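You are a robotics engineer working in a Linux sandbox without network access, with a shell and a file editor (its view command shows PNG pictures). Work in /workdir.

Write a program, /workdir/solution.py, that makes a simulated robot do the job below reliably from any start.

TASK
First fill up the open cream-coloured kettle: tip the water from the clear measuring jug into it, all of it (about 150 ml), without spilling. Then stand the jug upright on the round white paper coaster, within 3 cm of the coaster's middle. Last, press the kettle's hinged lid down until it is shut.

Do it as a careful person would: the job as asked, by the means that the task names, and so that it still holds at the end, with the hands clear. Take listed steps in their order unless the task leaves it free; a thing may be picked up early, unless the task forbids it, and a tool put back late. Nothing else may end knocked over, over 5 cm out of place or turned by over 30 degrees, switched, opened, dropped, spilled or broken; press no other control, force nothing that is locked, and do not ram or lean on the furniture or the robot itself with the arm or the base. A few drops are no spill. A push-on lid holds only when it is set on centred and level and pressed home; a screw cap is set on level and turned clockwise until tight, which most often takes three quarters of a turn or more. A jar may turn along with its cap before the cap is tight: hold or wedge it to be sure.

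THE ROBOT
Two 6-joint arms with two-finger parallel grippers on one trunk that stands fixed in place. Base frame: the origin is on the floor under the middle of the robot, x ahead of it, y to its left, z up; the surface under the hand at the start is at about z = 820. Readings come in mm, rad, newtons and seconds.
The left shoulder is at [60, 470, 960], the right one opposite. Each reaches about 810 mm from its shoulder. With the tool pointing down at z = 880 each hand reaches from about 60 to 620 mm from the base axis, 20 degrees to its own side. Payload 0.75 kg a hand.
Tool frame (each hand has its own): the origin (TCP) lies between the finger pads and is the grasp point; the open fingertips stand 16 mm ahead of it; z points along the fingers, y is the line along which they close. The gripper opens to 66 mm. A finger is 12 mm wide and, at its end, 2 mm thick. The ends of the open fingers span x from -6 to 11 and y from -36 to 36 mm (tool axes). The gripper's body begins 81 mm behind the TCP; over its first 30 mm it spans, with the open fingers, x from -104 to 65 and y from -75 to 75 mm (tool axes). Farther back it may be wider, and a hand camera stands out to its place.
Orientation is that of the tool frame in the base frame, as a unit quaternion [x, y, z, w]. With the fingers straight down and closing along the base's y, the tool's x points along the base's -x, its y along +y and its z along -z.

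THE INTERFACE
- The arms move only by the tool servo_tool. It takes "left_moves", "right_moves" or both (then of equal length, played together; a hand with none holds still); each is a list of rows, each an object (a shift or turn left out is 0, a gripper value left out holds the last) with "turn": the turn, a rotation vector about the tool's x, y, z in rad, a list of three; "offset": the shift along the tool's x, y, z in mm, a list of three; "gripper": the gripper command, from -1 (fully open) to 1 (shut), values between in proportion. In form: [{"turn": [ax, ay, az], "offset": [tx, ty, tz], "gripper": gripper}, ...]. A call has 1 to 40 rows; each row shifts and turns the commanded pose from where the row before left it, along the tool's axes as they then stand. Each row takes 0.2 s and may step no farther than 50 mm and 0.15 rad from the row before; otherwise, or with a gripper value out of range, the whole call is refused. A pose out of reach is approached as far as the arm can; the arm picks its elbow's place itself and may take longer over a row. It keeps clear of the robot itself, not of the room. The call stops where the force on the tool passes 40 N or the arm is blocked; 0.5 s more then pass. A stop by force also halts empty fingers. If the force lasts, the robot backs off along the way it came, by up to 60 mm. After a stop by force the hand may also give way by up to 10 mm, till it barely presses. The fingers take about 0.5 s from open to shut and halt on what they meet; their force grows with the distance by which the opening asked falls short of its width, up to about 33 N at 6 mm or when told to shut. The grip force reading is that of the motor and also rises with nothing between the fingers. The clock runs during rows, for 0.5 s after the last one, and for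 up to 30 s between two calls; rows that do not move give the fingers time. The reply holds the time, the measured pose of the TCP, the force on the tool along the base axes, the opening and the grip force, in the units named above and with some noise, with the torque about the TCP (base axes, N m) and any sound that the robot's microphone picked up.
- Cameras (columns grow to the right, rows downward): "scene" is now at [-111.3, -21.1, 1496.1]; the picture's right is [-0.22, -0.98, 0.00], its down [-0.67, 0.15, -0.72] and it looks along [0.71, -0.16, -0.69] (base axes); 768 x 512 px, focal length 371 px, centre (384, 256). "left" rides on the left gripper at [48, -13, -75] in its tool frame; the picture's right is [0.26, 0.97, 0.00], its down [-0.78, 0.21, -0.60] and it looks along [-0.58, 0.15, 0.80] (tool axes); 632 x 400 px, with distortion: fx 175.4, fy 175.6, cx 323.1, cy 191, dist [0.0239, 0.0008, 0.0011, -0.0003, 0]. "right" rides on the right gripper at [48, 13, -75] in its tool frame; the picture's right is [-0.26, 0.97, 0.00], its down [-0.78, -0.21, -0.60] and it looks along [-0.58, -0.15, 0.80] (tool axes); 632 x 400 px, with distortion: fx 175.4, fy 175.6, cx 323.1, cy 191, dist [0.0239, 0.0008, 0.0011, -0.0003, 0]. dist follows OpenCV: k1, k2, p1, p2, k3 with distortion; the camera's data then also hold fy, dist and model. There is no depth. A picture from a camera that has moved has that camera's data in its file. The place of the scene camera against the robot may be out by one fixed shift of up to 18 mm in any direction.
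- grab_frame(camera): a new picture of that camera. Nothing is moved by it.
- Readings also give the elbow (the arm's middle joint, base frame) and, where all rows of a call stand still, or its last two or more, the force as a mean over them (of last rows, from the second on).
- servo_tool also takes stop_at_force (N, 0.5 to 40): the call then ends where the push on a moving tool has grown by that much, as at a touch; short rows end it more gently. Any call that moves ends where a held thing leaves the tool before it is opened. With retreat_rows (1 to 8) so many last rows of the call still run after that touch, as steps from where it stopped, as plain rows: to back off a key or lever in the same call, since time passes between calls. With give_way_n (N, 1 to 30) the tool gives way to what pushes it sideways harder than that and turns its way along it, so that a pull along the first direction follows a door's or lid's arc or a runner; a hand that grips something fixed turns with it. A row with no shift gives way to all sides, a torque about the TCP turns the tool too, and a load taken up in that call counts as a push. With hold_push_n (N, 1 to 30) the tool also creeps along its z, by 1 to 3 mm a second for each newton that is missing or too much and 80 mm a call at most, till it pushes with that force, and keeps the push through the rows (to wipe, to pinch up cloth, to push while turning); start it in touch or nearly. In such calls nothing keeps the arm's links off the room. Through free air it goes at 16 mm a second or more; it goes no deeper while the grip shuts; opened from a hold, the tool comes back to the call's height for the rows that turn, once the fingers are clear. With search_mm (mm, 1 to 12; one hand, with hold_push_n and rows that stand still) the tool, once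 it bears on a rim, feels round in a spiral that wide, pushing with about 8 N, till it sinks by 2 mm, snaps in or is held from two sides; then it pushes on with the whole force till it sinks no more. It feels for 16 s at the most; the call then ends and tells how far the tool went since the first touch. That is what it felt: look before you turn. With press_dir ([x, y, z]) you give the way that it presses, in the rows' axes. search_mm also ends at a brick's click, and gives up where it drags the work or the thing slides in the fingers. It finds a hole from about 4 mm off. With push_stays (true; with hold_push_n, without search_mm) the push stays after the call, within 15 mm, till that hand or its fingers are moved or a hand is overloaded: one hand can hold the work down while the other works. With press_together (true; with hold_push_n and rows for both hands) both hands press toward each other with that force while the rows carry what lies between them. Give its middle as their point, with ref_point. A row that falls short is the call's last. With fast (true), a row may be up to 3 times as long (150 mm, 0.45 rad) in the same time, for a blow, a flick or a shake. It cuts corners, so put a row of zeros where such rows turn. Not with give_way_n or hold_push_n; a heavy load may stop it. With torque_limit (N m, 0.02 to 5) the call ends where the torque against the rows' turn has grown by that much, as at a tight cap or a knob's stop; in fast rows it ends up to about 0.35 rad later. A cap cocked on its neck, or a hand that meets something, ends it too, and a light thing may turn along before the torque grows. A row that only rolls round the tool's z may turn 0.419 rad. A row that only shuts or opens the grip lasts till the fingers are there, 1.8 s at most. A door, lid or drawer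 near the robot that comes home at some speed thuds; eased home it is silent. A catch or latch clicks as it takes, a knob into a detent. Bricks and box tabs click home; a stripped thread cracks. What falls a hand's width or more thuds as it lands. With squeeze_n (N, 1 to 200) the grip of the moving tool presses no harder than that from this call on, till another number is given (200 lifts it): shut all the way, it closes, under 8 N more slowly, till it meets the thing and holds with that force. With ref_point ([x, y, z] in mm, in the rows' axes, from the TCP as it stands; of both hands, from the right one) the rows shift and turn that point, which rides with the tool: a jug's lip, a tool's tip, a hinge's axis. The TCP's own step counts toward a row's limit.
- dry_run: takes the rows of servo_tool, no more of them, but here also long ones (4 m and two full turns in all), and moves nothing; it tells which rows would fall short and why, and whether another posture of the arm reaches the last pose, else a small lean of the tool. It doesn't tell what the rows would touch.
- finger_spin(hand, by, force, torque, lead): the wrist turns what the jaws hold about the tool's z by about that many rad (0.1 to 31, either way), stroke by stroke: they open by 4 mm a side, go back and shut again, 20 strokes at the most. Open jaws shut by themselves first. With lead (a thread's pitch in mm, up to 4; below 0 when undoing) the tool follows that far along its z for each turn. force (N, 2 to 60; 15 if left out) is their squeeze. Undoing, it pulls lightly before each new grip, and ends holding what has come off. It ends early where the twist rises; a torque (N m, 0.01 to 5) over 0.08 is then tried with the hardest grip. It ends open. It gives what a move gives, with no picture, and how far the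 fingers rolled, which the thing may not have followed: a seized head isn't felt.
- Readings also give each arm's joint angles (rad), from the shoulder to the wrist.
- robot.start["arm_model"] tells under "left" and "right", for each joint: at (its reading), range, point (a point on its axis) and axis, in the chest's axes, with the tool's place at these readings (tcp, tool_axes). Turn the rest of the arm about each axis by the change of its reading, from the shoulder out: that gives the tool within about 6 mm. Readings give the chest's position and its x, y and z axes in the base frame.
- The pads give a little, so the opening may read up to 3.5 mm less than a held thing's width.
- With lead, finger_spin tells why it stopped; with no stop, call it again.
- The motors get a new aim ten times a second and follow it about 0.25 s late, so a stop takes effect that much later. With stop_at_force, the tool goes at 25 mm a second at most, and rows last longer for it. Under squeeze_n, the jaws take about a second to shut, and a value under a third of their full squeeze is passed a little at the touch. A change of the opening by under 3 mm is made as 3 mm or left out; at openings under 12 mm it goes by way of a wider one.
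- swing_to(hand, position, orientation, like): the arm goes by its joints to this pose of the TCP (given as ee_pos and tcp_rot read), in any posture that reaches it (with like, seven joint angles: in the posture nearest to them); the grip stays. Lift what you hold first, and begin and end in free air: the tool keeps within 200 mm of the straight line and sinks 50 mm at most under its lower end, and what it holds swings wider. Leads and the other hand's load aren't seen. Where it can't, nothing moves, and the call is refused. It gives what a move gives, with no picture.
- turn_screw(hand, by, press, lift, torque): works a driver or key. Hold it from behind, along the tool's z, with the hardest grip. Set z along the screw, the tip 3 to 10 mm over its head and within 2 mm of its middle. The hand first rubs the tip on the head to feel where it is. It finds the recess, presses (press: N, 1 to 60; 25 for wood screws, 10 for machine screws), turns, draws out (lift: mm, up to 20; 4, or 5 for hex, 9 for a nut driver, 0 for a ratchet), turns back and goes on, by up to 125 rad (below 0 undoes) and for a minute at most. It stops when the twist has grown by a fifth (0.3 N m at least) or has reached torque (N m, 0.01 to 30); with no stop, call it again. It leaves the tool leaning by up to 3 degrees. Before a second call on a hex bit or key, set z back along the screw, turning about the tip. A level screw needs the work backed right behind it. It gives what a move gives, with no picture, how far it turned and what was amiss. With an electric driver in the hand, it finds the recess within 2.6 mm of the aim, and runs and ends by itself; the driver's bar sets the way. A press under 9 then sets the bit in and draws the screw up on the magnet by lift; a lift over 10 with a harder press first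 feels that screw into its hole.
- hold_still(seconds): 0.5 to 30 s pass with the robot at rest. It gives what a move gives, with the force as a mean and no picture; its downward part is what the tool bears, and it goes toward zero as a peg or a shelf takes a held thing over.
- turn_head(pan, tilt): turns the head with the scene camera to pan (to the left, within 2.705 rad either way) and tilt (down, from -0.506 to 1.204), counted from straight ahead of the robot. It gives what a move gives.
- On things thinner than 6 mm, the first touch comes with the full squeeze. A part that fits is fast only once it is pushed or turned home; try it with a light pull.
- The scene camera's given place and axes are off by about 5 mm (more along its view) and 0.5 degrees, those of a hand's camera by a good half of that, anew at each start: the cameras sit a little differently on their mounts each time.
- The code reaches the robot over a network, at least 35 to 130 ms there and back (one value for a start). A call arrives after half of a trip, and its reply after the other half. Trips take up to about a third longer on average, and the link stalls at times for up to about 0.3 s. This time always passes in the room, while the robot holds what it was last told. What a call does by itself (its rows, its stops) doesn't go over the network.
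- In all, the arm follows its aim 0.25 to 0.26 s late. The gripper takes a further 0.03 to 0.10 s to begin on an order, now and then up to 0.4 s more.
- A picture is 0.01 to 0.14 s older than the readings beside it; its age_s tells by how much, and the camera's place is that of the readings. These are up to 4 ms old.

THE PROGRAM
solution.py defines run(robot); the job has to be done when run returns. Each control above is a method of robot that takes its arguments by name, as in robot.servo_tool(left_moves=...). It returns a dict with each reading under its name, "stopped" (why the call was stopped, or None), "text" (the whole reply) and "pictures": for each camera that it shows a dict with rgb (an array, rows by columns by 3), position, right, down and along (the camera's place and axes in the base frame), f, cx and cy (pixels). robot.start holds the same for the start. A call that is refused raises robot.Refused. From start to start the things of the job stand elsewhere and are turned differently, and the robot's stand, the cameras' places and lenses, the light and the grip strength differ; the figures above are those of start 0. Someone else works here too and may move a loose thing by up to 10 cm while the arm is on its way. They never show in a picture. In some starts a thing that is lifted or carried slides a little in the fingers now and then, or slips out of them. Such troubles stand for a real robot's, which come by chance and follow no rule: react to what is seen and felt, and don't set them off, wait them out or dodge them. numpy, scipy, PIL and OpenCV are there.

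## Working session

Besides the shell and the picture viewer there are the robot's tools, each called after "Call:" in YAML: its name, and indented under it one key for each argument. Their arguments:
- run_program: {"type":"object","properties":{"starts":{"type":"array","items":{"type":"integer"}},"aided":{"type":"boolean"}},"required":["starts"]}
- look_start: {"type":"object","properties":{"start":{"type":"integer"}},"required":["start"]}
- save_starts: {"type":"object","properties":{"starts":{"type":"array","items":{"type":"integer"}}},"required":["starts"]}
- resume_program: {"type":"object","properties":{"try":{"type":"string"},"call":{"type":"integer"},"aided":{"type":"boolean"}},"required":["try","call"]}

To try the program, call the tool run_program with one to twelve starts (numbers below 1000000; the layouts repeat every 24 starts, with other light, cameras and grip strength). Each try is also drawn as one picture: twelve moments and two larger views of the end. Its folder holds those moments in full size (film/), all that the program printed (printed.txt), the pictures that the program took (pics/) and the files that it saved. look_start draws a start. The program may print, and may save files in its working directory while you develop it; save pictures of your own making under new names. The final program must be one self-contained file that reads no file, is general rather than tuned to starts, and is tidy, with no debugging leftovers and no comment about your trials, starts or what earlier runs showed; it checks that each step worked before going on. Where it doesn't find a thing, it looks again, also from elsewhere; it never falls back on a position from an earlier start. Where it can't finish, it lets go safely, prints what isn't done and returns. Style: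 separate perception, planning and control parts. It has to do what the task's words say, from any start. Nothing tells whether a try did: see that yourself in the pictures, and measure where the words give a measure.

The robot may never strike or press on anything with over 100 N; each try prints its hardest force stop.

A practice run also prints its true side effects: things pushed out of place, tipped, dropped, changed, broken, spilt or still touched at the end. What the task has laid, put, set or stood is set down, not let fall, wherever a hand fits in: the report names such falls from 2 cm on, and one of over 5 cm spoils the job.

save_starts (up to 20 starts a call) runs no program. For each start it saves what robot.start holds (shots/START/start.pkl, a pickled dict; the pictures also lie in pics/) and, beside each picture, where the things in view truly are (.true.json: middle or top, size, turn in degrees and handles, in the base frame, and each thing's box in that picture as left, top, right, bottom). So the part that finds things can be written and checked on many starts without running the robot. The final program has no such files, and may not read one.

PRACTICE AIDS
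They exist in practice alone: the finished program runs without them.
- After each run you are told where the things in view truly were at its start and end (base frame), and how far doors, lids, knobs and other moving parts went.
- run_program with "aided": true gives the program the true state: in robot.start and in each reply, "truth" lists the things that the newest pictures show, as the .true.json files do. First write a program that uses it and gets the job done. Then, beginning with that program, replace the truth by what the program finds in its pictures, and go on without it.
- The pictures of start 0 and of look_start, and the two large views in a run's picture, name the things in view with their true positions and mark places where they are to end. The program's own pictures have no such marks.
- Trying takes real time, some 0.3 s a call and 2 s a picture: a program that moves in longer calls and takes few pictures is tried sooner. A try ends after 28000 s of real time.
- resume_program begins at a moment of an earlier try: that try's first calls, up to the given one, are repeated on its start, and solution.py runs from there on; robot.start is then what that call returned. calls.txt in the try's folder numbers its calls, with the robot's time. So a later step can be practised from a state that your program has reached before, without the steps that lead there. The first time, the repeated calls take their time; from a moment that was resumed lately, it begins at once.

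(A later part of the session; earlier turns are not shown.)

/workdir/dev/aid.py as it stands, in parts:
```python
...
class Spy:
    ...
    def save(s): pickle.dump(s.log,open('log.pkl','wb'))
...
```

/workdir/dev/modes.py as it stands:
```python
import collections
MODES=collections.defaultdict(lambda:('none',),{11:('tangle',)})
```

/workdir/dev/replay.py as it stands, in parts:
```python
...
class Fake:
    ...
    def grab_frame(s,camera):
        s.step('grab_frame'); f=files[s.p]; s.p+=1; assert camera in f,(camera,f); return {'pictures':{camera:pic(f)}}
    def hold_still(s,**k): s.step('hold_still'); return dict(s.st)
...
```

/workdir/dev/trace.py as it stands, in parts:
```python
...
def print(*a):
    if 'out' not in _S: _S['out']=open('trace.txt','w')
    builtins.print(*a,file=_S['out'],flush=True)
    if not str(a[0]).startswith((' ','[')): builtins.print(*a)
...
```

View /workdir/runs/028_start347/film.png

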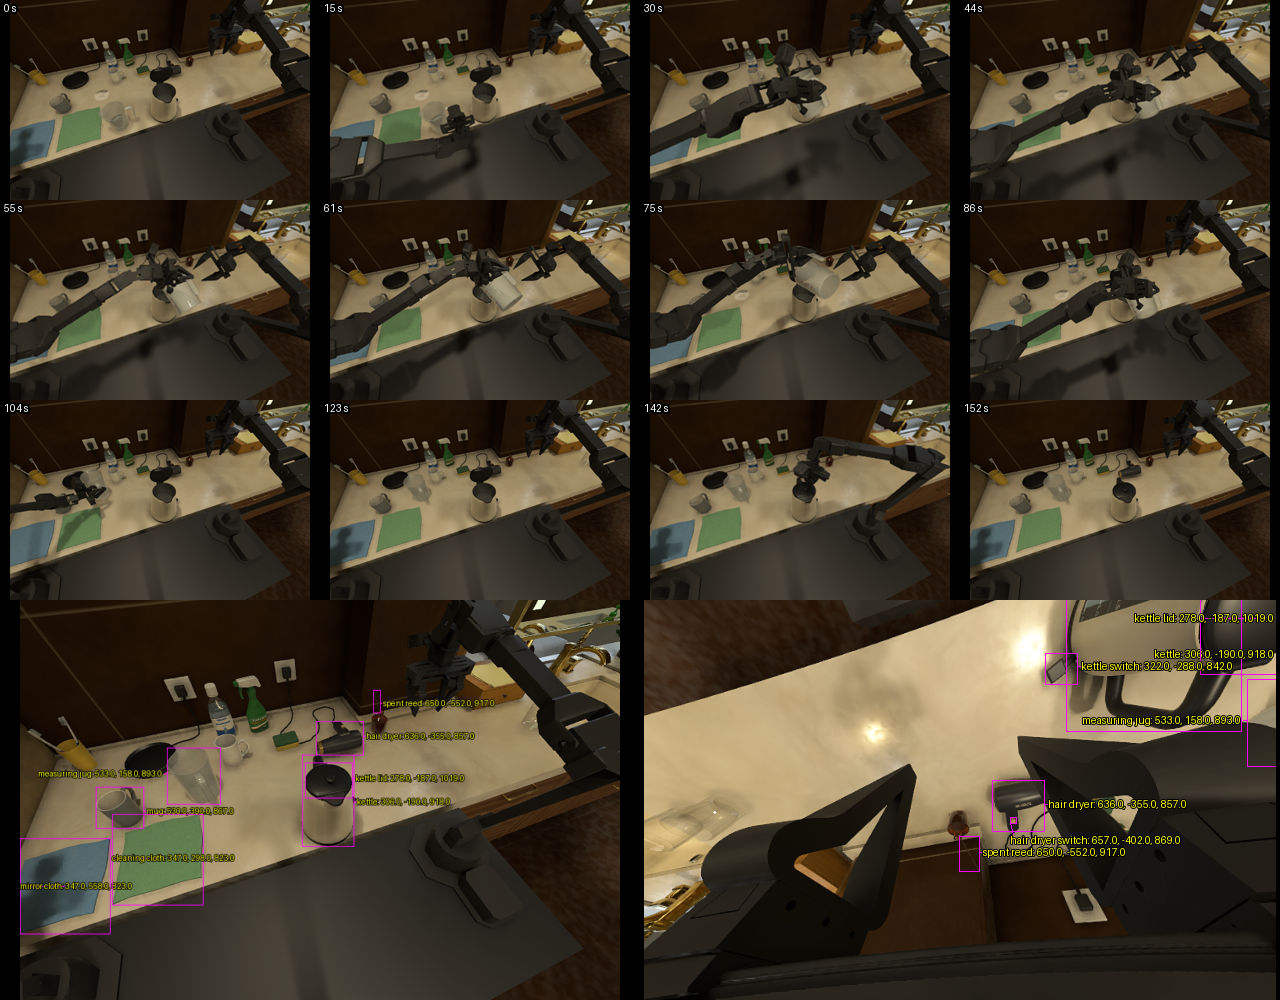

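```bash
cd /workdir && cat src/f_job.py
```

```text
# ======================================================================================
# The job
# ======================================================================================

WIDE_OPEN = 66.0
POUR_STAGES = np.array([45, 57, 68, 78, 90, 103]) * DEG
EMPTY_TIP = 97 * DEG
ON_COASTER = (17.0, 20.0, 23.0, 26.0)       # how near the middle is near enough, the more often it has been corrected
# The fingers' gap widens toward the palm, so their opening tells how deep the handle lies in them.
SNUG_OPENING = (5.4, 8.7)
ATTEMPTS = 12


def grip_opening(grip):
    return 30.0 if grip.on_handle else 46.0


class Job:
    def __init__(self, robot):
        self.rig, self.world = Rig(robot), World()
        self.holder = self.grip = None          # the hand that holds the jug, and how
        self.at_jug = None                      # the hand whose fingers are round the jug's handle or rim
        self.corrections, self.lid_when_open = 0, None
        self.fields = {hand: field_of(hand_view(robot.start["pictures"][hand], self.rig.tool(hand), WIDE_OPEN),
                                      self.rig.tool(hand)) for hand in HANDS}

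    # ---- looking

    def held_jug(self):
        return None if self.holder is None else self.rig.tool(self.holder) @ inverse(self.grip.pose)

    def scene_view(self):
        view = View(self.rig.picture("scene"))
        for hand in HANDS:
            middles, radii = arm_balls(hand, self.rig.tool(hand))
            view.hide_balls(middles, radii + 10)
        return view

    def hand_view(self, hand):
        view = hand_view(self.rig.picture(hand), self.rig.reading(hand), self.rig.width(hand))
        view.pose = self.rig.tool(hand) @ inverse(self.rig.reading(hand)) @ view.pose
        return view

    def glance(self):
        """Look with the scene camera. Returns the view, and whether something has been moved."""
        view = self.scene_view()
        changed = self.world.update(view, self.held_jug())
        if not self.world.all_in_view:
            raise Trouble("the jug or the kettle is out of sight")
        return view, changed

    def glance_at_kettle(self, planned_for):
        view, _ = self.glance()
        if moved(planned_for, self.world.kettle):
            raise Trouble("the kettle has been moved")
        return view

    def survey(self):
        """Find jug and kettle, turning the head where they do not show. Returns the view."""
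        pan, tilt = self.rig.robot.start["head pan, tilt"]
        for aside in (None, 0.35, -0.35, 0.0):
            if aside is not None:
                self.rig.turn_head(pan + aside, tilt)
            view = self.scene_view()
            self.world.update(view, self.held_jug())
            if self.world.all_in_view:
                if self.holder is None:
                    self.world.chart_counter(view)
                return view
        raise Trouble("the upright jug or the kettle was not found")

    def look_for_coaster(self, scene_eye):
        """Where the scene camera does not show the coaster, look behind the jug and the kettle with the hands' cameras."""
        world = self.world
        for hand, looks, thing in (("left", JUG_LOOKS, world.jug), ("right", kettle_looks(world.opening), world.kettle)):
            if world.coaster is None:
                vantage = plan_vantage_behind(self.space(hand), self.rig.tool(hand), self.fields[hand], thing, scene_eye)
                if vantage is not None:
                    self.travel(hand, vantage, WIDE_OPEN)
                    world.update_coaster(self.take_bearings(hand, looks, thing, FAR_DOUBT), world.jug)
                    self.go_home(hand)
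        if world.coaster is None:
            raise Trouble("the coaster was not found")

    def correct_hand(self, hand, view, pose, seen):
        """Correct a hand and its view, in which a thing that stands at this pose was seen."""
        if seen.quality < LIKELY:
            raise Trouble(f"the {hand} hand's camera does not show what it should")
        correction = pose @ inverse(seen.pose)
        self.rig.believe(hand, correction @ self.rig.tool(hand))
        view.pose = correction @ view.pose

    def take_bearings(self, hand, looks, pose, doubt, solids=(), view=None):
        """Correct the hand's pose by how its camera shows a thing whose pose is known. Returns the corrected view."""
        view = view or self.hand_view(hand)
        self.correct_hand(hand, view, pose, locate([view], looks, pose, place(self.rig.tool(hand)), doubt, solids))
        return view

    def check_lid_open(self, view):
        raised = lid_raised(view, self.world.kettle)
        self.lid_when_open = self.lid_when_open or raised
        if raised < min(SURE, 0.6 * self.lid_when_open):
            raise Trouble("the kettle's lid has fallen shut")

    def check_grip(self):
        """Make sure that the jug is still in the hand, and see how it lies there."""
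        hand = self.holder
        tool, view = self.rig.tool(hand), self.hand_view(hand)
        seen = locate([view], JUG_LOOKS, self.held_jug(), place(tool), GRIP_DOUBT, self.world.kettle_solid())
        if self.rig.width(hand) < 0.5 and seen.quality < SURE:
            raise Slipped("the jug is not in the hand")
        if seen.quality > LIKELY:
            self.grip = self.grip._replace(pose=inverse(seen.pose) @ tool)

    def watch_held_jug(self, views, doubt):
        """Correct the holding hand's pose by how other cameras show the jug. Returns whether they do."""
        jug = self.held_jug()
        seen = locate(views, JUG_LOOKS, jug, place(jug @ shift(JUG.height / 2 * UP)), doubt, self.world.kettle_solid())
        if seen.quality > LIKELY:
            self.rig.believe(self.holder, seen.pose @ self.grip.pose)
        return seen.quality > LIKELY

    def watch_pour(self, observer, kettle, observer_doubt=NUDGED_DOUBT, jug_doubt=NUDGED_DOUBT):
        """See where the jug is against the kettle: with the scene camera, and with the observing hand's if there is one."""
        rig, world = self.rig, self.world
        views = [self.glance_at_kettle(kettle)]
        if observer is not None:
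            view = self.hand_view(observer)
            middles, radii = arm_balls(self.holder, rig.tool(self.holder))
            nearer = norm(middles - place(view.pose)) < norm(place(self.held_jug()) - place(view.pose)) + 30
            view.hide_balls(middles[nearer], radii[nearer] + 5)
            views.append(self.take_bearings(observer, kettle_looks(world.opening), world.kettle, observer_doubt, view=view))
        if not self.watch_held_jug(views, jug_doubt):
            raise Trouble("the jug does not show over the kettle")

    # ---- moving the empty hand

    def space(self, hand):
        jug = self.world.jug if self.holder is None else self.held_jug()
        jugs = [] if jug is None or hand == self.holder else [jug]
        return Space(hand, self.world, jugs, [self.rig.tool(other(hand))])

    def travel(self, hand, goal, opening, least_room=0.0):
        if self.rig.miss(hand, goal) < 25:
            return
        path, room = self.space(hand).free_path(self.rig.tool(hand), goal)
        if room < least_room:
            raise Trouble(f"there is no free way for the {hand} hand")
        self.rig.follow(hand, path, 180, 0.6, False, opening)

    def go_home(self, hand):
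        if self.rig.tangled(hand):
            self.rig.swing_home(hand)
        elif norm(place(self.rig.tool(hand)) - place(self.rig.home[hand])) > 40:
            self.travel(hand, self.rig.home[hand], WIDE_OPEN, -np.inf)

    def withdraw(self):
        """Open the fingers that are at the jug, draw them back, and clear the view."""
        hand, rig = self.at_jug, self.rig
        if hand is not None:
            rig.set_fingers(hand, grip_opening(self.grip))
            rig.follow(hand, shift(8 * UP) @ rig.tool(hand) @ shift([0, 0, -APPROACH]), 60, 0.3)
            self.at_jug = None
        for hand in HANDS:
            self.go_home(hand)

    def post_observer(self, hand, jugs, scene_eye):
        """Bring the free hand to where it sees the jug in these poses. Returns the hand, or None if it cannot."""
        space = Space(hand, self.world, [self.held_jug(), *jugs[[0, -1]]],
                      [jug @ self.grip.pose for jug in (self.held_jug(), *jugs[[0, -1]])])
        vantage = plan_pour_vantage(space, self.rig.tool(hand), self.fields[hand], jugs[1], scene_eye)
        if vantage is None:
            return None
        self.travel(hand, vantage, WIDE_OPEN)
        return hand

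    # ---- handling the jug

    def fetch_jug(self, plan):
        """Take the jug up as plan(world) has it, planning anew whenever a look changes what is known. Returns the Move."""
        for _ in range(5):
            move = plan(self.world)
            if move is None:
                raise Trouble("no way to handle the jug was found")
            try:
                if self.reach_for_jug(move.hand, move.grip):
                    self.take(move.hand, move.grip)
                    return move
            except Trouble:
                self.world.failed_moves.append(move)
                raise
        raise Trouble("the things do not stay where they are")

    def reach_for_jug(self, hand, grip):
        """Bring a hand before the jug and see where it has got to. Returns whether all is as planned."""
        world = self.world
        self.go_home(other(hand))
        self.travel(hand, plan_stand_off(self.space(hand), world.jug, grip), grip_opening(grip))
        if self.glance()[1]:
            return False
        view = self.hand_view(hand)
        seen, yaw = sight_jug(view, world, place(self.rig.tool(hand)))
        world.jug = world.jug @ turn(2, yaw)
        self.correct_hand(hand, view, world.jug, seen)
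        return yaw == 0

    def steer_in(self, hand, goal):
        """Lead the open fingers round the handle or rim, by the hand's camera."""
        rig, world = self.rig, self.world

        def off_after_move_to(pose, speed):
            rig.follow(hand, pose, speed, 0.3, opening=grip_opening(self.grip))
            self.take_bearings(hand, JUG_LOOKS, world.jug, NEAR_DOUBT, world.kettle_solid())
            return np.abs(place(inverse(goal) @ rig.tool(hand)))

        for back in (75, 52, 48, 45, 42):
            aside = off_after_move_to(goal @ shift([0, 0, -back]), 60)[:2]
            if back < 60 and np.all(aside < [4.5, 3]):
                break
        if aside.max() > 8:
            raise Trouble("the fingers do not line up with the jug")
        for _ in range(3):
            if np.all(off_after_move_to(goal, 45) < [7, 5, 4]):
                break

    def take(self, hand, grip):
        """From before the jug: go in, grip, and lift."""
        rig, world = self.rig, self.world
        self.at_jug, self.grip = hand, grip
        self.steer_in(hand, world.jug @ grip.pose)
        rig.set_fingers(hand, 0)
        for _ in range(2):
            if grip.on_handle and not SNUG_OPENING[0] < rig.width(hand) < SNUG_OPENING[1]:
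                better = rig.tool(hand) @ shift([0, 0, 5 if rig.width(hand) > SNUG_OPENING[0] else -5])
                rig.set_fingers(hand, grip_opening(grip))
                rig.follow(hand, better, 45, 0.3)
                rig.set_fingers(hand, 0)
        if not 1 < rig.width(hand) < 13:
            raise Trouble("the fingers have missed their hold on the jug")
        self.holder, self.grip = hand, grip._replace(pose=inverse(world.jug) @ rig.tool(hand))
        world.jug = None
        self.check_grip()
        rig.reach(hand, shift(LIFT * UP) @ rig.tool(hand), 10)
        self.check_grip()

    def carry(self, path):
        self.rig.follow(self.holder, path, 130, 0.45, False)
        self.check_grip()

    def touch_down(self):
        """Lower the jug until the counter bears it."""
        hand, rig = self.holder, self.rig
        rig.follow(hand, shift(-(place(self.held_jug())[2] - COUNTER - 6) * UP) @ rig.tool(hand), 35, 0.3)
        for _ in range(9):
            if rig.step_down(hand, 6) < 3 and rig.lag(hand)[2] < -3:
                return
        raise Trouble("the jug does not come to rest")

    def put(self, target):
        """Stand the held jug at the target, unless the kettle, or a coaster near the target, is moved meanwhile."""
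        hand, rig, world = self.holder, self.rig, self.world
        above = shift((LIFT + 15) * UP) @ target
        if rig.miss(hand, above @ self.grip.pose) > 25:
            path, room = self.space(hand).carry_path(self.grip.pose, self.held_jug(), above)
            if room < -0.1:
                raise Trouble("there is no free way for the jug")
            self.carry(path)
        view, kettle, coaster = self.scene_view(), world.kettle, world.coaster
        world.update(view, self.held_jug())
        coaster_matters = any(norm(place(pose) - place(target)) < 110
                              for pose in (coaster, world.coaster) if pose is not None)
        if moved(kettle, world.kettle) or (coaster_matters and moved(coaster, world.coaster)):
            return
        self.watch_held_jug([view], CARRIED_DOUBT)
        rig.reach(hand, shift(32 * UP) @ target @ self.grip.pose, 6, 2)
        self.watch_held_jug([self.scene_view()], NUDGED_DOUBT)
        rig.reach(hand, shift(24 * UP) @ target @ self.grip.pose, 10, 1)
        self.touch_down()
        jug = self.held_jug()
        self.holder, world.jug = None, standing(*place(jug)[:2], heading(jug), COUNTER)
        self.withdraw()

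    def put_aside(self):
        target = plan_hand_over(self.space(self.holder), self.grip, self.held_jug())
        if target is None:
            raise Trouble("there is no place to stand the jug")
        self.put(target)

    def pour(self, pour):
        """Tip the jug in stages, keeping its lip over the kettle's mouth. Returns whether it was tipped far enough."""
        hand, rig, kettle = self.holder, self.rig, self.world.kettle

        def jug_at(tips):
            return pour_poses(self.world.kettle, pour.azimuth, pour.lip, np.asarray(tips))

        path, _ = way_to_pour(self.space(hand), self.grip, self.held_jug(), pour)
        last_stretch = norm(place(path) - place(path[-1])) < 60
        self.carry(path[:max(last_stretch.argmax(), 1)])
        scene_eye = place(self.glance_at_kettle(kettle).pose)
        observer = self.post_observer(other(hand), jug_at(POUR_STAGES), scene_eye)
        self.watch_pour(observer, kettle, FAR_DOUBT, CARRIED_DOUBT)
        rig.follow(hand, np.concatenate([path[last_stretch][:-1], jug_at([POUR_START]) @ self.grip.pose]), 70, 0.3)
        try:
            for tip, next_tip in zip(POUR_STAGES, POUR_STAGES[1:]):
                self.check_grip()
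                self.watch_pour(observer, kettle)
                rig.follow(hand, jug_at(np.linspace(tip, next_tip, 4)[1:]) @ self.grip.pose, 40, 0.1)
            rig.wait(2)
            self.watch_pour(observer, kettle)
            return jug_angles(self.held_jug())[1] > EMPTY_TIP
        finally:
            self.tip_back(jug_at)

    def tip_back(self, jug_at):
        """Tip the jug back with its lip over the kettle's mouth, so that it does not leave there brimming."""
        for _ in range(3):
            tips = np.linspace(jug_angles(self.held_jug())[1], POUR_START, 10)[1:]
            with suppress(Trouble):
                self.rig.follow(self.holder, jug_at(tips) @ self.grip.pose, 80, 0.4)
                return

    def press_lid(self, hand, poses):
        """Swing the lid down and press on it. Returns whether its catch clicked or it was pressed hard."""
        rig, clicks = self.rig, self.rig.clicks
        rig.follow(hand, poses[1:-1], 45, 0.3)
        self.world.opening = 0.0
        rig.follow(hand, shift(5 * UP) @ poses[-1], 35, 0.3)
        try:
            for _ in range(12):
                if rig.clicks == clicks:
                    rig.step_down(hand, 5)
        except Trouble:
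            return True
        return rig.clicks > clicks or rig.lag(hand)[2] < -30

    # ---- the steps; each returns whether it is done, and is repeated until it is

    def fill_kettle(self):
        view = self.survey()
        if self.holder is None:
            self.check_lid_open(view)
            move = self.fetch_jug(plan_pour)
            if move.target is not None:
                self.put(move.target)
                return False
            self.glance()
        pour = choose_pour(self.space(self.holder), self.grip, self.held_jug())
        if pour is None:
            self.world.failed_pours.append(self.holder)
            self.put_aside()
            return False
        return self.pour(pour)

    def stand_jug_on_coaster(self):
        world, view = self.world, self.survey()
        if self.holder is not None:
            target = plan_onto_coaster(self.space(self.holder), self.grip, self.held_jug())
            if target is None:
                self.put_aside()
            else:
                self.put(target)
            return False
        self.look_for_coaster(place(view.pose))
        off = norm(place(world.jug @ JUG_MIDDLE) - place(world.coaster))
        if off < ON_COASTER[min(self.corrections, len(ON_COASTER) - 1)]:
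            return True
        self.corrections += off < COASTER_RADIUS
        self.put(self.fetch_jug(plan_to_coaster).target)
        return False

    def shut_lid(self):
        rig, world = self.rig, self.world
        world.opening = LID_OPEN
        raised_before = lid_raised(self.survey(), world.kettle)
        kettle, choice = world.kettle, plan_lid(world, {hand: rig.tool(hand) for hand in HANDS})
        if choice is None:
            raise Trouble("no hand reaches the lid")
        world.tried_pushes.append(choice)
        hand, poses = choice
        vantage = plan_lid_vantage(self.space(hand), rig.tool(hand), self.fields[hand], poses[0])
        if vantage is not None:
            self.travel(hand, vantage, WIDE_OPEN)
            self.glance_at_kettle(kettle)
            self.take_bearings(hand, kettle_looks(world.opening), kettle, FAR_DOUBT)
        self.travel(hand, shift(LID_HOVER * UP) @ poses[0], 0)
        self.glance_at_kettle(kettle)
        rig.reach(hand, poses[0], 8)
        pressed_home = self.press_lid(hand, poses)
        rig.follow(hand, shift(80 * UP) @ poses[-1], 60, 0.3, False)
        self.go_home(hand)
        return pressed_home and lid_raised(self.survey(), world.kettle) < max(0.75 * raised_before, SURE)

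    # ---- coping with trouble

    def attempt(self, step):
        """Get the hands clear, but for one that holds the jug, and try a step once."""
        try:
            if self.holder is not None:
                self.check_grip()
                self.go_home(other(self.holder))
            elif self.world.kettle is not None:
                self.withdraw()
            return step()
        except Trouble as why:
            print("Trouble:", why)
            if isinstance(why, Slipped):
                self.holder = None
            return False

    def accomplish(self, step):
        return any(self.attempt(step) for _ in range(ATTEMPTS))

    def let_go(self):
        """Stand the jug down if it is still held."""
        if self.holder is not None:
            self.put_aside()
        return self.holder is None


def run(robot):
    job = Job(robot)
    steps = [("fill the kettle", job.fill_kettle), ("stand the jug on the coaster", job.stand_jug_on_coaster),
             ("shut the lid", job.shut_lid), ("see that the jug is still on the coaster", job.stand_jug_on_coaster)]
    for index, (name, step) in enumerate(steps):
        if not job.accomplish(step):
            job.accomplish(job.let_go)
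            print("Not done:", "; ".join(name for name, _ in steps[index:]))
            return
        print("Done:", name)
```

```bash
cd /workdir && cat src/e_ctrl.py; ls runs/028_start347 runs/028_start347/pics
```

```text
# ======================================================================================
# Control
# ======================================================================================

# How far the shoulder hangs below its aim while it rises and while it sinks, in rad for each mm of reach.
RISING_LAG, SINKING_LAG = 7.5e-5, 1e-5
JOINT_SENSE = {"left": np.array([-1, 1, 1, -1, 1, -1]), "right": 1}     # the left arm's readings are mirrored
FAR_SHORT = 45.0            # an arm that ends this far from an aim out of reach has failed in its move
STRETCHED_RATE = 0.15       # rad a second, of shoulder and elbow
# How far the readings tend to be off: by each joint, by the like in like postures, and by the same shift in all.
JOINT_DOUBT = np.array([0.6, 0.3, 0.3, 2.0, 1.0, 3.0]) * DEG
LOCAL_DOUBT = np.repeat([5.0, 2 * DEG], 3)
COMMON_DOUBT = np.repeat([9.0, 0.0], 3)


class Trouble(Exception):
    """A step did not work."""


class Slipped(Trouble):
    """The jug has left the hand."""


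def resample(hand, path, speed, spin):
    """Poses 0.2 s apart along a path, starting and ending gently.

    A stretched arm goes slowly, or the friction of its joints would read as a blow."""
    steps = untwist(inverse(path[:-1]) @ path[1:])
    q, _, span = posture(hand, path)
    stretch = np.clip((np.maximum(span[:-1], span[1:]) - 480) / 70, 0, 1)
    seconds = np.maximum.reduce([norm(steps[:, :3]) / speed, norm(steps[:, 3:]) / spin,
                                 stretch * np.abs(np.diff(q[:, 1:3], axis=0)).max(1) / STRETCHED_RATE])
    effort = np.r_[0, np.cumsum(seconds + 1e-6)]
    count = int(np.ceil(effort[-1] / 0.2)) + 2
    pace = np.minimum(np.minimum(np.arange(1, count + 1), np.arange(count, 0, -1)), 3)
    at = np.interp(np.cumsum(pace) / pace.sum() * effort[-1], effort, np.arange(len(path)))
    index = np.minimum(at.astype(int), len(path) - 2)
    return path[index] @ twist(steps[index] * (at - index)[:, None])


def likely_error(hand, sightings, q):
    """The error of the tool's reading in the posture q, by Gaussian regression on (posture, error) pairs."""
    def effects(posture_now):
        tool = tool_pose(hand, posture_now)
        return np.transpose([gap_between(tool, bent) for bent in tool_pose(hand, posture_now + np.diag(JOINT_DOUBT))])

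    def covariance(a, b):
        return effects(a) @ effects(b).T + np.diag(LOCAL_DOUBT ** 2 * np.exp(-norm(a - b) / 1.2) + COMMON_DOUBT ** 2)

    postures, errors = zip(*sightings)
    among = np.block([[covariance(a, b) for b in postures] for a in postures])
    noise = np.diag(np.tile(0.3 * LOCAL_DOUBT, len(postures)) ** 2)
    return np.hstack([covariance(q, b) for b in postures]) @ np.linalg.solve(among + noise, np.concatenate(errors))


class Rig:
    """The robot's arms, head and cameras.

    A soft arm trails its aim (the lag), and its tool lies somewhat off its reading (the error, which pictures tell)."""

    def __init__(self, robot):
        self.robot, self.state = robot, robot.start
        self.aim = {hand: self.reading(hand) for hand in HANDS}
        self.home = dict(self.aim)
        self.error = {hand: np.zeros(6) for hand in HANDS}
        self.sightings = {hand: [] for hand in HANDS}
        self.clicks = 0

    def reading(self, hand):
        pose = shift(self.state[hand + "_ee_pos"])
        pose[:3, :3] = Rotation.from_quat(self.state[hand + "_tcp_rot"]).as_matrix()
        return pose

    def tool(self, hand):
        return nudged(self.reading(hand), self.error[hand])

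    def believe(self, hand, tool):
        self.error[hand], q = gap_between(self.reading(hand), tool), posture(hand, self.reading(hand))[0]
        self.sightings[hand] = [pair for pair in self.sightings[hand] if norm(pair[0] - q) > 0.4] + [(q, self.error[hand])]

    def lag(self, hand):
        return gap_between(self.reading(hand), self.aim[hand])

    def width(self, hand):
        return self.state[hand + "_grip_width"]

    def picture(self, camera):
        return self.robot.grab_frame(camera=camera)["pictures"][camera]

    def wait(self, seconds):
        self.state = self.robot.hold_still(seconds=seconds)

    def turn_head(self, pan, tilt):
        self.state = self.robot.turn_head(pan=pan, tilt=tilt)

    def move(self, hand, aim, control, arguments):
        """Call a control that moves one arm toward an aim. Returns whether it was in reach."""
        try:
            self.state = control(**arguments)
        except self.robot.Refused as why:
            raise Trouble(f"a move of the {hand} arm was refused: {why}")
        self.clicks += "click" in self.state["text"]
        in_reach = "out of reach" not in self.state["text"]
        self.aim[hand] = aim if in_reach and not self.state["stopped"] else self.reading(hand)
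        if self.state["stopped"]:
            raise (Slipped if "left the tool" in self.state["stopped"] else Trouble)(self.state["stopped"])
        return in_reach

    def tangled(self, hand):
        """Whether the arm has got into another posture than the one that is planned with, or its elbow is straight."""
        joints = np.delete(self.state[hand + "_joint angles"], 2) * JOINT_SENSE[hand]
        return joints[2] < ELBOW_CRANK + 0.15 or np.abs(wrap(joints - posture(hand, self.reading(hand))[0])).max() > 0.5

    def swing_home(self, hand):
        start = self.robot.start
        self.move(hand, self.home[hand], self.robot.swing_to,
                  {"hand": hand, "position": start[hand + "_ee_pos"], "orientation": start[hand + "_tcp_rot"],
                   "like": start[hand + "_joint angles"]})

    def play(self, hand, aims, opening=None):
        """Send aims, one a row; raises Trouble where the arm is stopped or falls far short."""
        for first in range(0, len(aims), 40):
            part = aims[first:first + 40]
            steps = untwist(inverse(np.concatenate([self.aim[hand][None], part[:-1]])) @ part)
            rows = [{"offset": step[:3].tolist(), "turn": step[3:].tolist()} for step in steps]
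            if opening is not None:
                rows[0]["gripper"] = float(np.clip(1 - opening / 33, -1, 1))
            if not self.move(hand, part[-1], self.robot.servo_tool, {hand + "_moves": rows}):
                if apart(self.reading(hand), aims[-1]) > FAR_SHORT:
                    raise Trouble(f"the {hand} arm does not get to where it is sent")
                return

    def follow(self, hand, path, speed, spin, fine=True, opening=None):
        """Lead the tool from where it is along the path.

        The aims allow for the shoulder's friction. A fine move keeps the lag and the error that the arm has now;
        on any other they fade to what is to be expected at the end."""
        path = np.concatenate([self.tool(hand)[None], np.reshape(path, (-1, 4, 4))])
        poses = np.concatenate([path[:1], resample(hand, path, speed, spin), path[-1:]])
        error = self.error[hand]
        if self.sightings[hand] and not fine:
            self.error[hand] = likely_error(hand, self.sightings[hand], posture(hand, path[-1])[0])
        poses = nudged(poses, -np.linspace(error, self.error[hand], len(poses)))
        shoulder = posture(hand, poses)[0][:, 1]
        now = posture(hand, self.aim[hand])[0][1] - shoulder[0]
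        leads = [now, now]
        for change, reach in zip(np.diff(shoulder), norm((place(poses[1:]) - SHOULDER[hand])[:, :2])):
            rising, sinking = -RISING_LAG * reach, -SINKING_LAG * reach
            if fine:
                rising, sinking = min(rising, now), max(sinking, min(now, 0.005))
            leads.append(leads[-1] if abs(change) < 3e-4 else rising if change < 0 else sinking)
        rest = gap_between(about_shoulder(hand, poses[0], now), self.aim[hand])
        share = np.linspace(1, fine, len(poses))[1:, None]
        aims = about_shoulder(hand, poses[1:], np.convolve(leads, np.ones(3) / 3, "valid"))
        self.play(hand, within_reach(hand, nudged(aims, share * rest)), opening)

    def miss(self, hand, goal):
        return apart(self.tool(hand), goal)

    def reach(self, hand, goal, within, tries=3):
        """Move straight to a goal near by, correcting the aim until the tool is there."""
        for _ in range(tries):
            if self.miss(hand, goal) > within:
                self.follow(hand, goal, 60, 0.3)

    def step_down(self, hand, by):
        """Lower the aim, so that the tool sinks or presses harder. Returns how far it sank."""
        before = place(self.reading(hand))[2]
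        self.play(hand, blend(self.aim[hand], shift(-by * UP) @ self.aim[hand], 2))
        return before - place(self.reading(hand))[2]

    def set_fingers(self, hand, opening):
        self.play(hand, np.array([self.aim[hand]] * 4), opening)
runs/028_start347:
calls.txt
film
film.png
pics
printed.txt
solution.py

runs/028_start347/pics:
000_left.json
000_left.png
000_right.json
000_right.png
000_scene.json
000_scene.png
001_scene.json
001_scene.png
004_scene.json
004_scene.png
005_left.json
005_left.png
007_left.json
007_left.png
010_left.json
010_left.png
012_left.json
012_left.png
014_left.json
014_left.png
017_left.json
017_left.png
018_scene.json
018_scene.png
021_left.json
021_left.png
022_scene.json
022_scene.png
025_scene.json
025_scene.png
026_right.json
026_right.png
029_left.json
029_left.png
030_scene.json
030_scene.png
031_right.json
031_right.png
034_left.json
034_left.png
035_scene.json
035_scene.png
036_right.json
036_right.png
038_left.json
038_left.png
040_scene.json
040_scene.png
041_right.json
041_right.png
044_left.json
044_left.png
045_scene.json
045_scene.png
046_right.json
046_right.png
049_left.json
049_left.png
050_scene.json
050_scene.png
051_right.json
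051_right.png
055_scene.json
055_scene.png
056_right.json
056_right.png
059_left.json
059_left.png
062_scene.json
062_scene.png
064_left.json
064_left.png
065_scene.json
065_scene.png
069_left.json
069_left.png
070_scene.json
070_scene.png
072_scene.json
072_scene.png
083_scene.json
083_scene.png
084_scene.json
084_scene.png
086_scene.json
086_scene.png
087_right.json
087_right.png
089_scene.json
089_scene.png
098_scene.json
098_scene.png
099_scene.json
099_scene.png
```

```bash
cd /workdir && cat > solution.py <<'EOF'
def run(robot):
    print(robot.start["text"])
    robot.grab_frame(camera="scene")
    robot.grab_frame(camera="left")
    robot.grab_frame(camera="right")
    print(robot.hold_still(seconds=1)["text"])
EOF
cat build.sh
```

```text
#!/bin/sh
cd /workdir
case "$1" in
dev) cat src/[a-z]_*.py dev/aid.py dev/trace.py > solution.py;;
inject) cat src/[a-z]_*.py dev/aid.py dev/trace.py dev/modes.py dev/inject.py > solution.py;;
*) cat src/[a-z]_*.py > solution.py;;
esac
python3 -m py_compile solution.py && rm -rf __pycache__
```

Call:
resume_program:
  try: "028_start347"
  call: 50

```text
start 347: the program ran to its end; ended at 91 s after 4 calls; force stops 1, the hardest at 40 N; side effects: jug tipped; jug is still touched; jug does not stay where it was left; picture: runs/029_start347/film.png
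truly, at the start (base frame, mm): measuring jug middle [285.0, 65.0, 892.0], turned -90.0 degrees; kettle middle [306.0, -190.0, 918.0], turned -5.0 degrees; right coaster top [555.0, 167.0, 820.0], turned 98.0 degrees; kettle lid middle [328.0, -191.0, 1076.0], turned to 81.8 degrees (shut 0.0, open 82.0); mirror cloth middle [347.0, 558.0, 823.0], its own corners [[237.0, 673.0, 823.0], [230.0, 456.0, 823.0], [450.0, 448.0, 823.0], [457.0, 665.0, 823.0]], 100% lying open; kettle switch middle [322.0, -288.0, 842.0], turned to 0.0 degrees (shut 0.0, open 14.0); mug middle [530.0, 390.0, 867.0], turned -20.0 degrees; cleaning cloth middle [347.0, 298.0, 823.0], its own corners [[237.0, 413.0, 823.0], [231.0, 195.0, 823.0], [451.0, 188.0, 823.0], [457.0, 406.0, 823.0]], 100% lying open; spent reed middle [650.0, -552.0, 917.0], turned -90.0 degrees; hair dryer middle [636.0, -355.0, 857.0], turned -90.0 degrees
truly, at the end (base frame, mm): measuring jug middle [151.0, -216.0, 1085.0], turned -162.0 degrees; kettle middle [306.0, -190.0, 918.0], turned -5.0 degrees; right coaster top [555.0, 167.0, 820.0], turned 98.0 degrees; kettle lid middle [328.0, -191.0, 1076.0], turned to 81.8 degrees (shut 0.0, open 82.0); kettle switch middle [322.0, -288.0, 842.0], turned to 0.0 degrees (shut 0.0, open 14.0); hair dryer middle [636.0, -355.0, 857.0], turned -90.0 degrees; spent reed middle [650.0, -552.0, 917.0], turned -90.0 degrees
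truly, parts that move: kettle lid turns from 0 (shut) to 82 (open) degrees: 81.8 at the start, 81.8 to 81.8 on the way, 81.8 at the end; kettle switch turns from 0 (shut) to 14 (open) degrees: 0 at the start, 0 to 0 on the way, 0 at the end
clock: 88.8
left_ee_pos: [118.1, -242.2, 1159.3]
left_tcp_rot: [0.293, 0.759, -0.545, 0.205]
left_contact_force: [-4.6, 32.8, -13.2]
left_torque: [-0.4, 0.11, 0.02]
left_grip_width: 5.3
left_finger_force: 29.6
left_joint angles: [1.457, 0.675, 0.0, 0.67, 0.22, 0.565, 0.616]
left_elbow: [87.2, 237.0, 1156.9]
right_ee_pos: [310.1, -461.9, 1149.0]
right_tcp_rot: [-0.019, 1.0, -0.013, -0.001]
right_contact_force: [0.0, -0.3, -0.8]
right_torque: [0.06, -0.2, 0.08]
right_grip_width: 66.0
right_finger_force: 0.1
right_joint angles: [0.052, -0.318, 0.0, 1.6, -0.026, 1.861, 0.005]
right_elbow: [23.1, -472.0, 1264.2]
left joints allow a turn about the tool's z of: [3.665, -2.443]
chest position: [0.0, -0.3, 960.0]
chest axes: [[1.0, 0.0, 0.0], [0.0, 1.0, 0.0001], [0.0, -0.0001, 1.0]]
head pan, tilt: [-0.349, 0.911]
stops so far: 1, the hardest at 40 N
stopped in row 4 (left hand): the force on the tool passed its limit at 40 N (the readings are from after the stop); the commanded pose is now the measured one
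clock: 90.8
left_ee_pos: [118.2, -242.7, 1159.2]
left_tcp_rot: [0.293, 0.758, -0.545, 0.207]
left_contact_force: [-3.6, 29.2, -11.3]
left_mean force: [-3.56, 31.26, -13.11]
left_torque: [-0.35, 0.04, 0.02]
left_grip_width: 5.3
left_finger_force: 30.1
left_joint angles: [1.457, 0.679, 0.0, 0.667, 0.213, 0.567, 0.621]
left_elbow: [87.1, 236.9, 1155.9]
right_ee_pos: [310.0, -461.9, 1149.0]
right_tcp_rot: [-0.019, 1.0, -0.013, -0.001]
right_contact_force: [-0.6, -0.7, -0.7]
right_mean force: [-0.09, -0.6, -0.73]
right_torque: [0.09, -0.16, 0.08]
right_grip_width: 66.0
right_finger_force: 0.1
right_joint angles: [0.052, -0.318, 0.0, 1.6, -0.026, 1.861, 0.005]
right_elbow: [23.1, -472.0, 1264.2]
chest position: [0.0, -0.3, 960.0]
chest axes: [[1.0, 0.0, 0.0], [0.0, 1.0, 0.0], [0.0, 0.0, 1.0]]
head pan, tilt: [-0.349, 0.911]
stops so far: 1, the hardest at 40 N
```

```bash
cd /workdir && ./build.sh && cmp solution.py /tmp/sol_before.py && echo restored && ls runs/029_start347/pics && python3 - <<'EOF'
from PIL import Image
import glob
fs=sorted(glob.glob('/workdir/runs/029_start347/pics/*.png'))[-3:]
ims=[Image.open(f).convert('RGB') for f in fs]
W=sum(i.width for i in ims);H=max(i.height for i in ims)
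o=Image.new('RGB',(W,H));x=0
for i in ims:o.paste(i,(x,0));x+=i.width
o.save('/workdir/m1.png');print(fs)
EOF
```

```text
restored
065_scene.json
065_scene.png
066_left.json
066_left.png
067_right.json
067_right.png
['/workdir/runs/029_start347/pics/065_scene.png', '/workdir/runs/029_start347/pics/066_left.png', '/workdir/runs/029_start347/pics/067_right.png']
```

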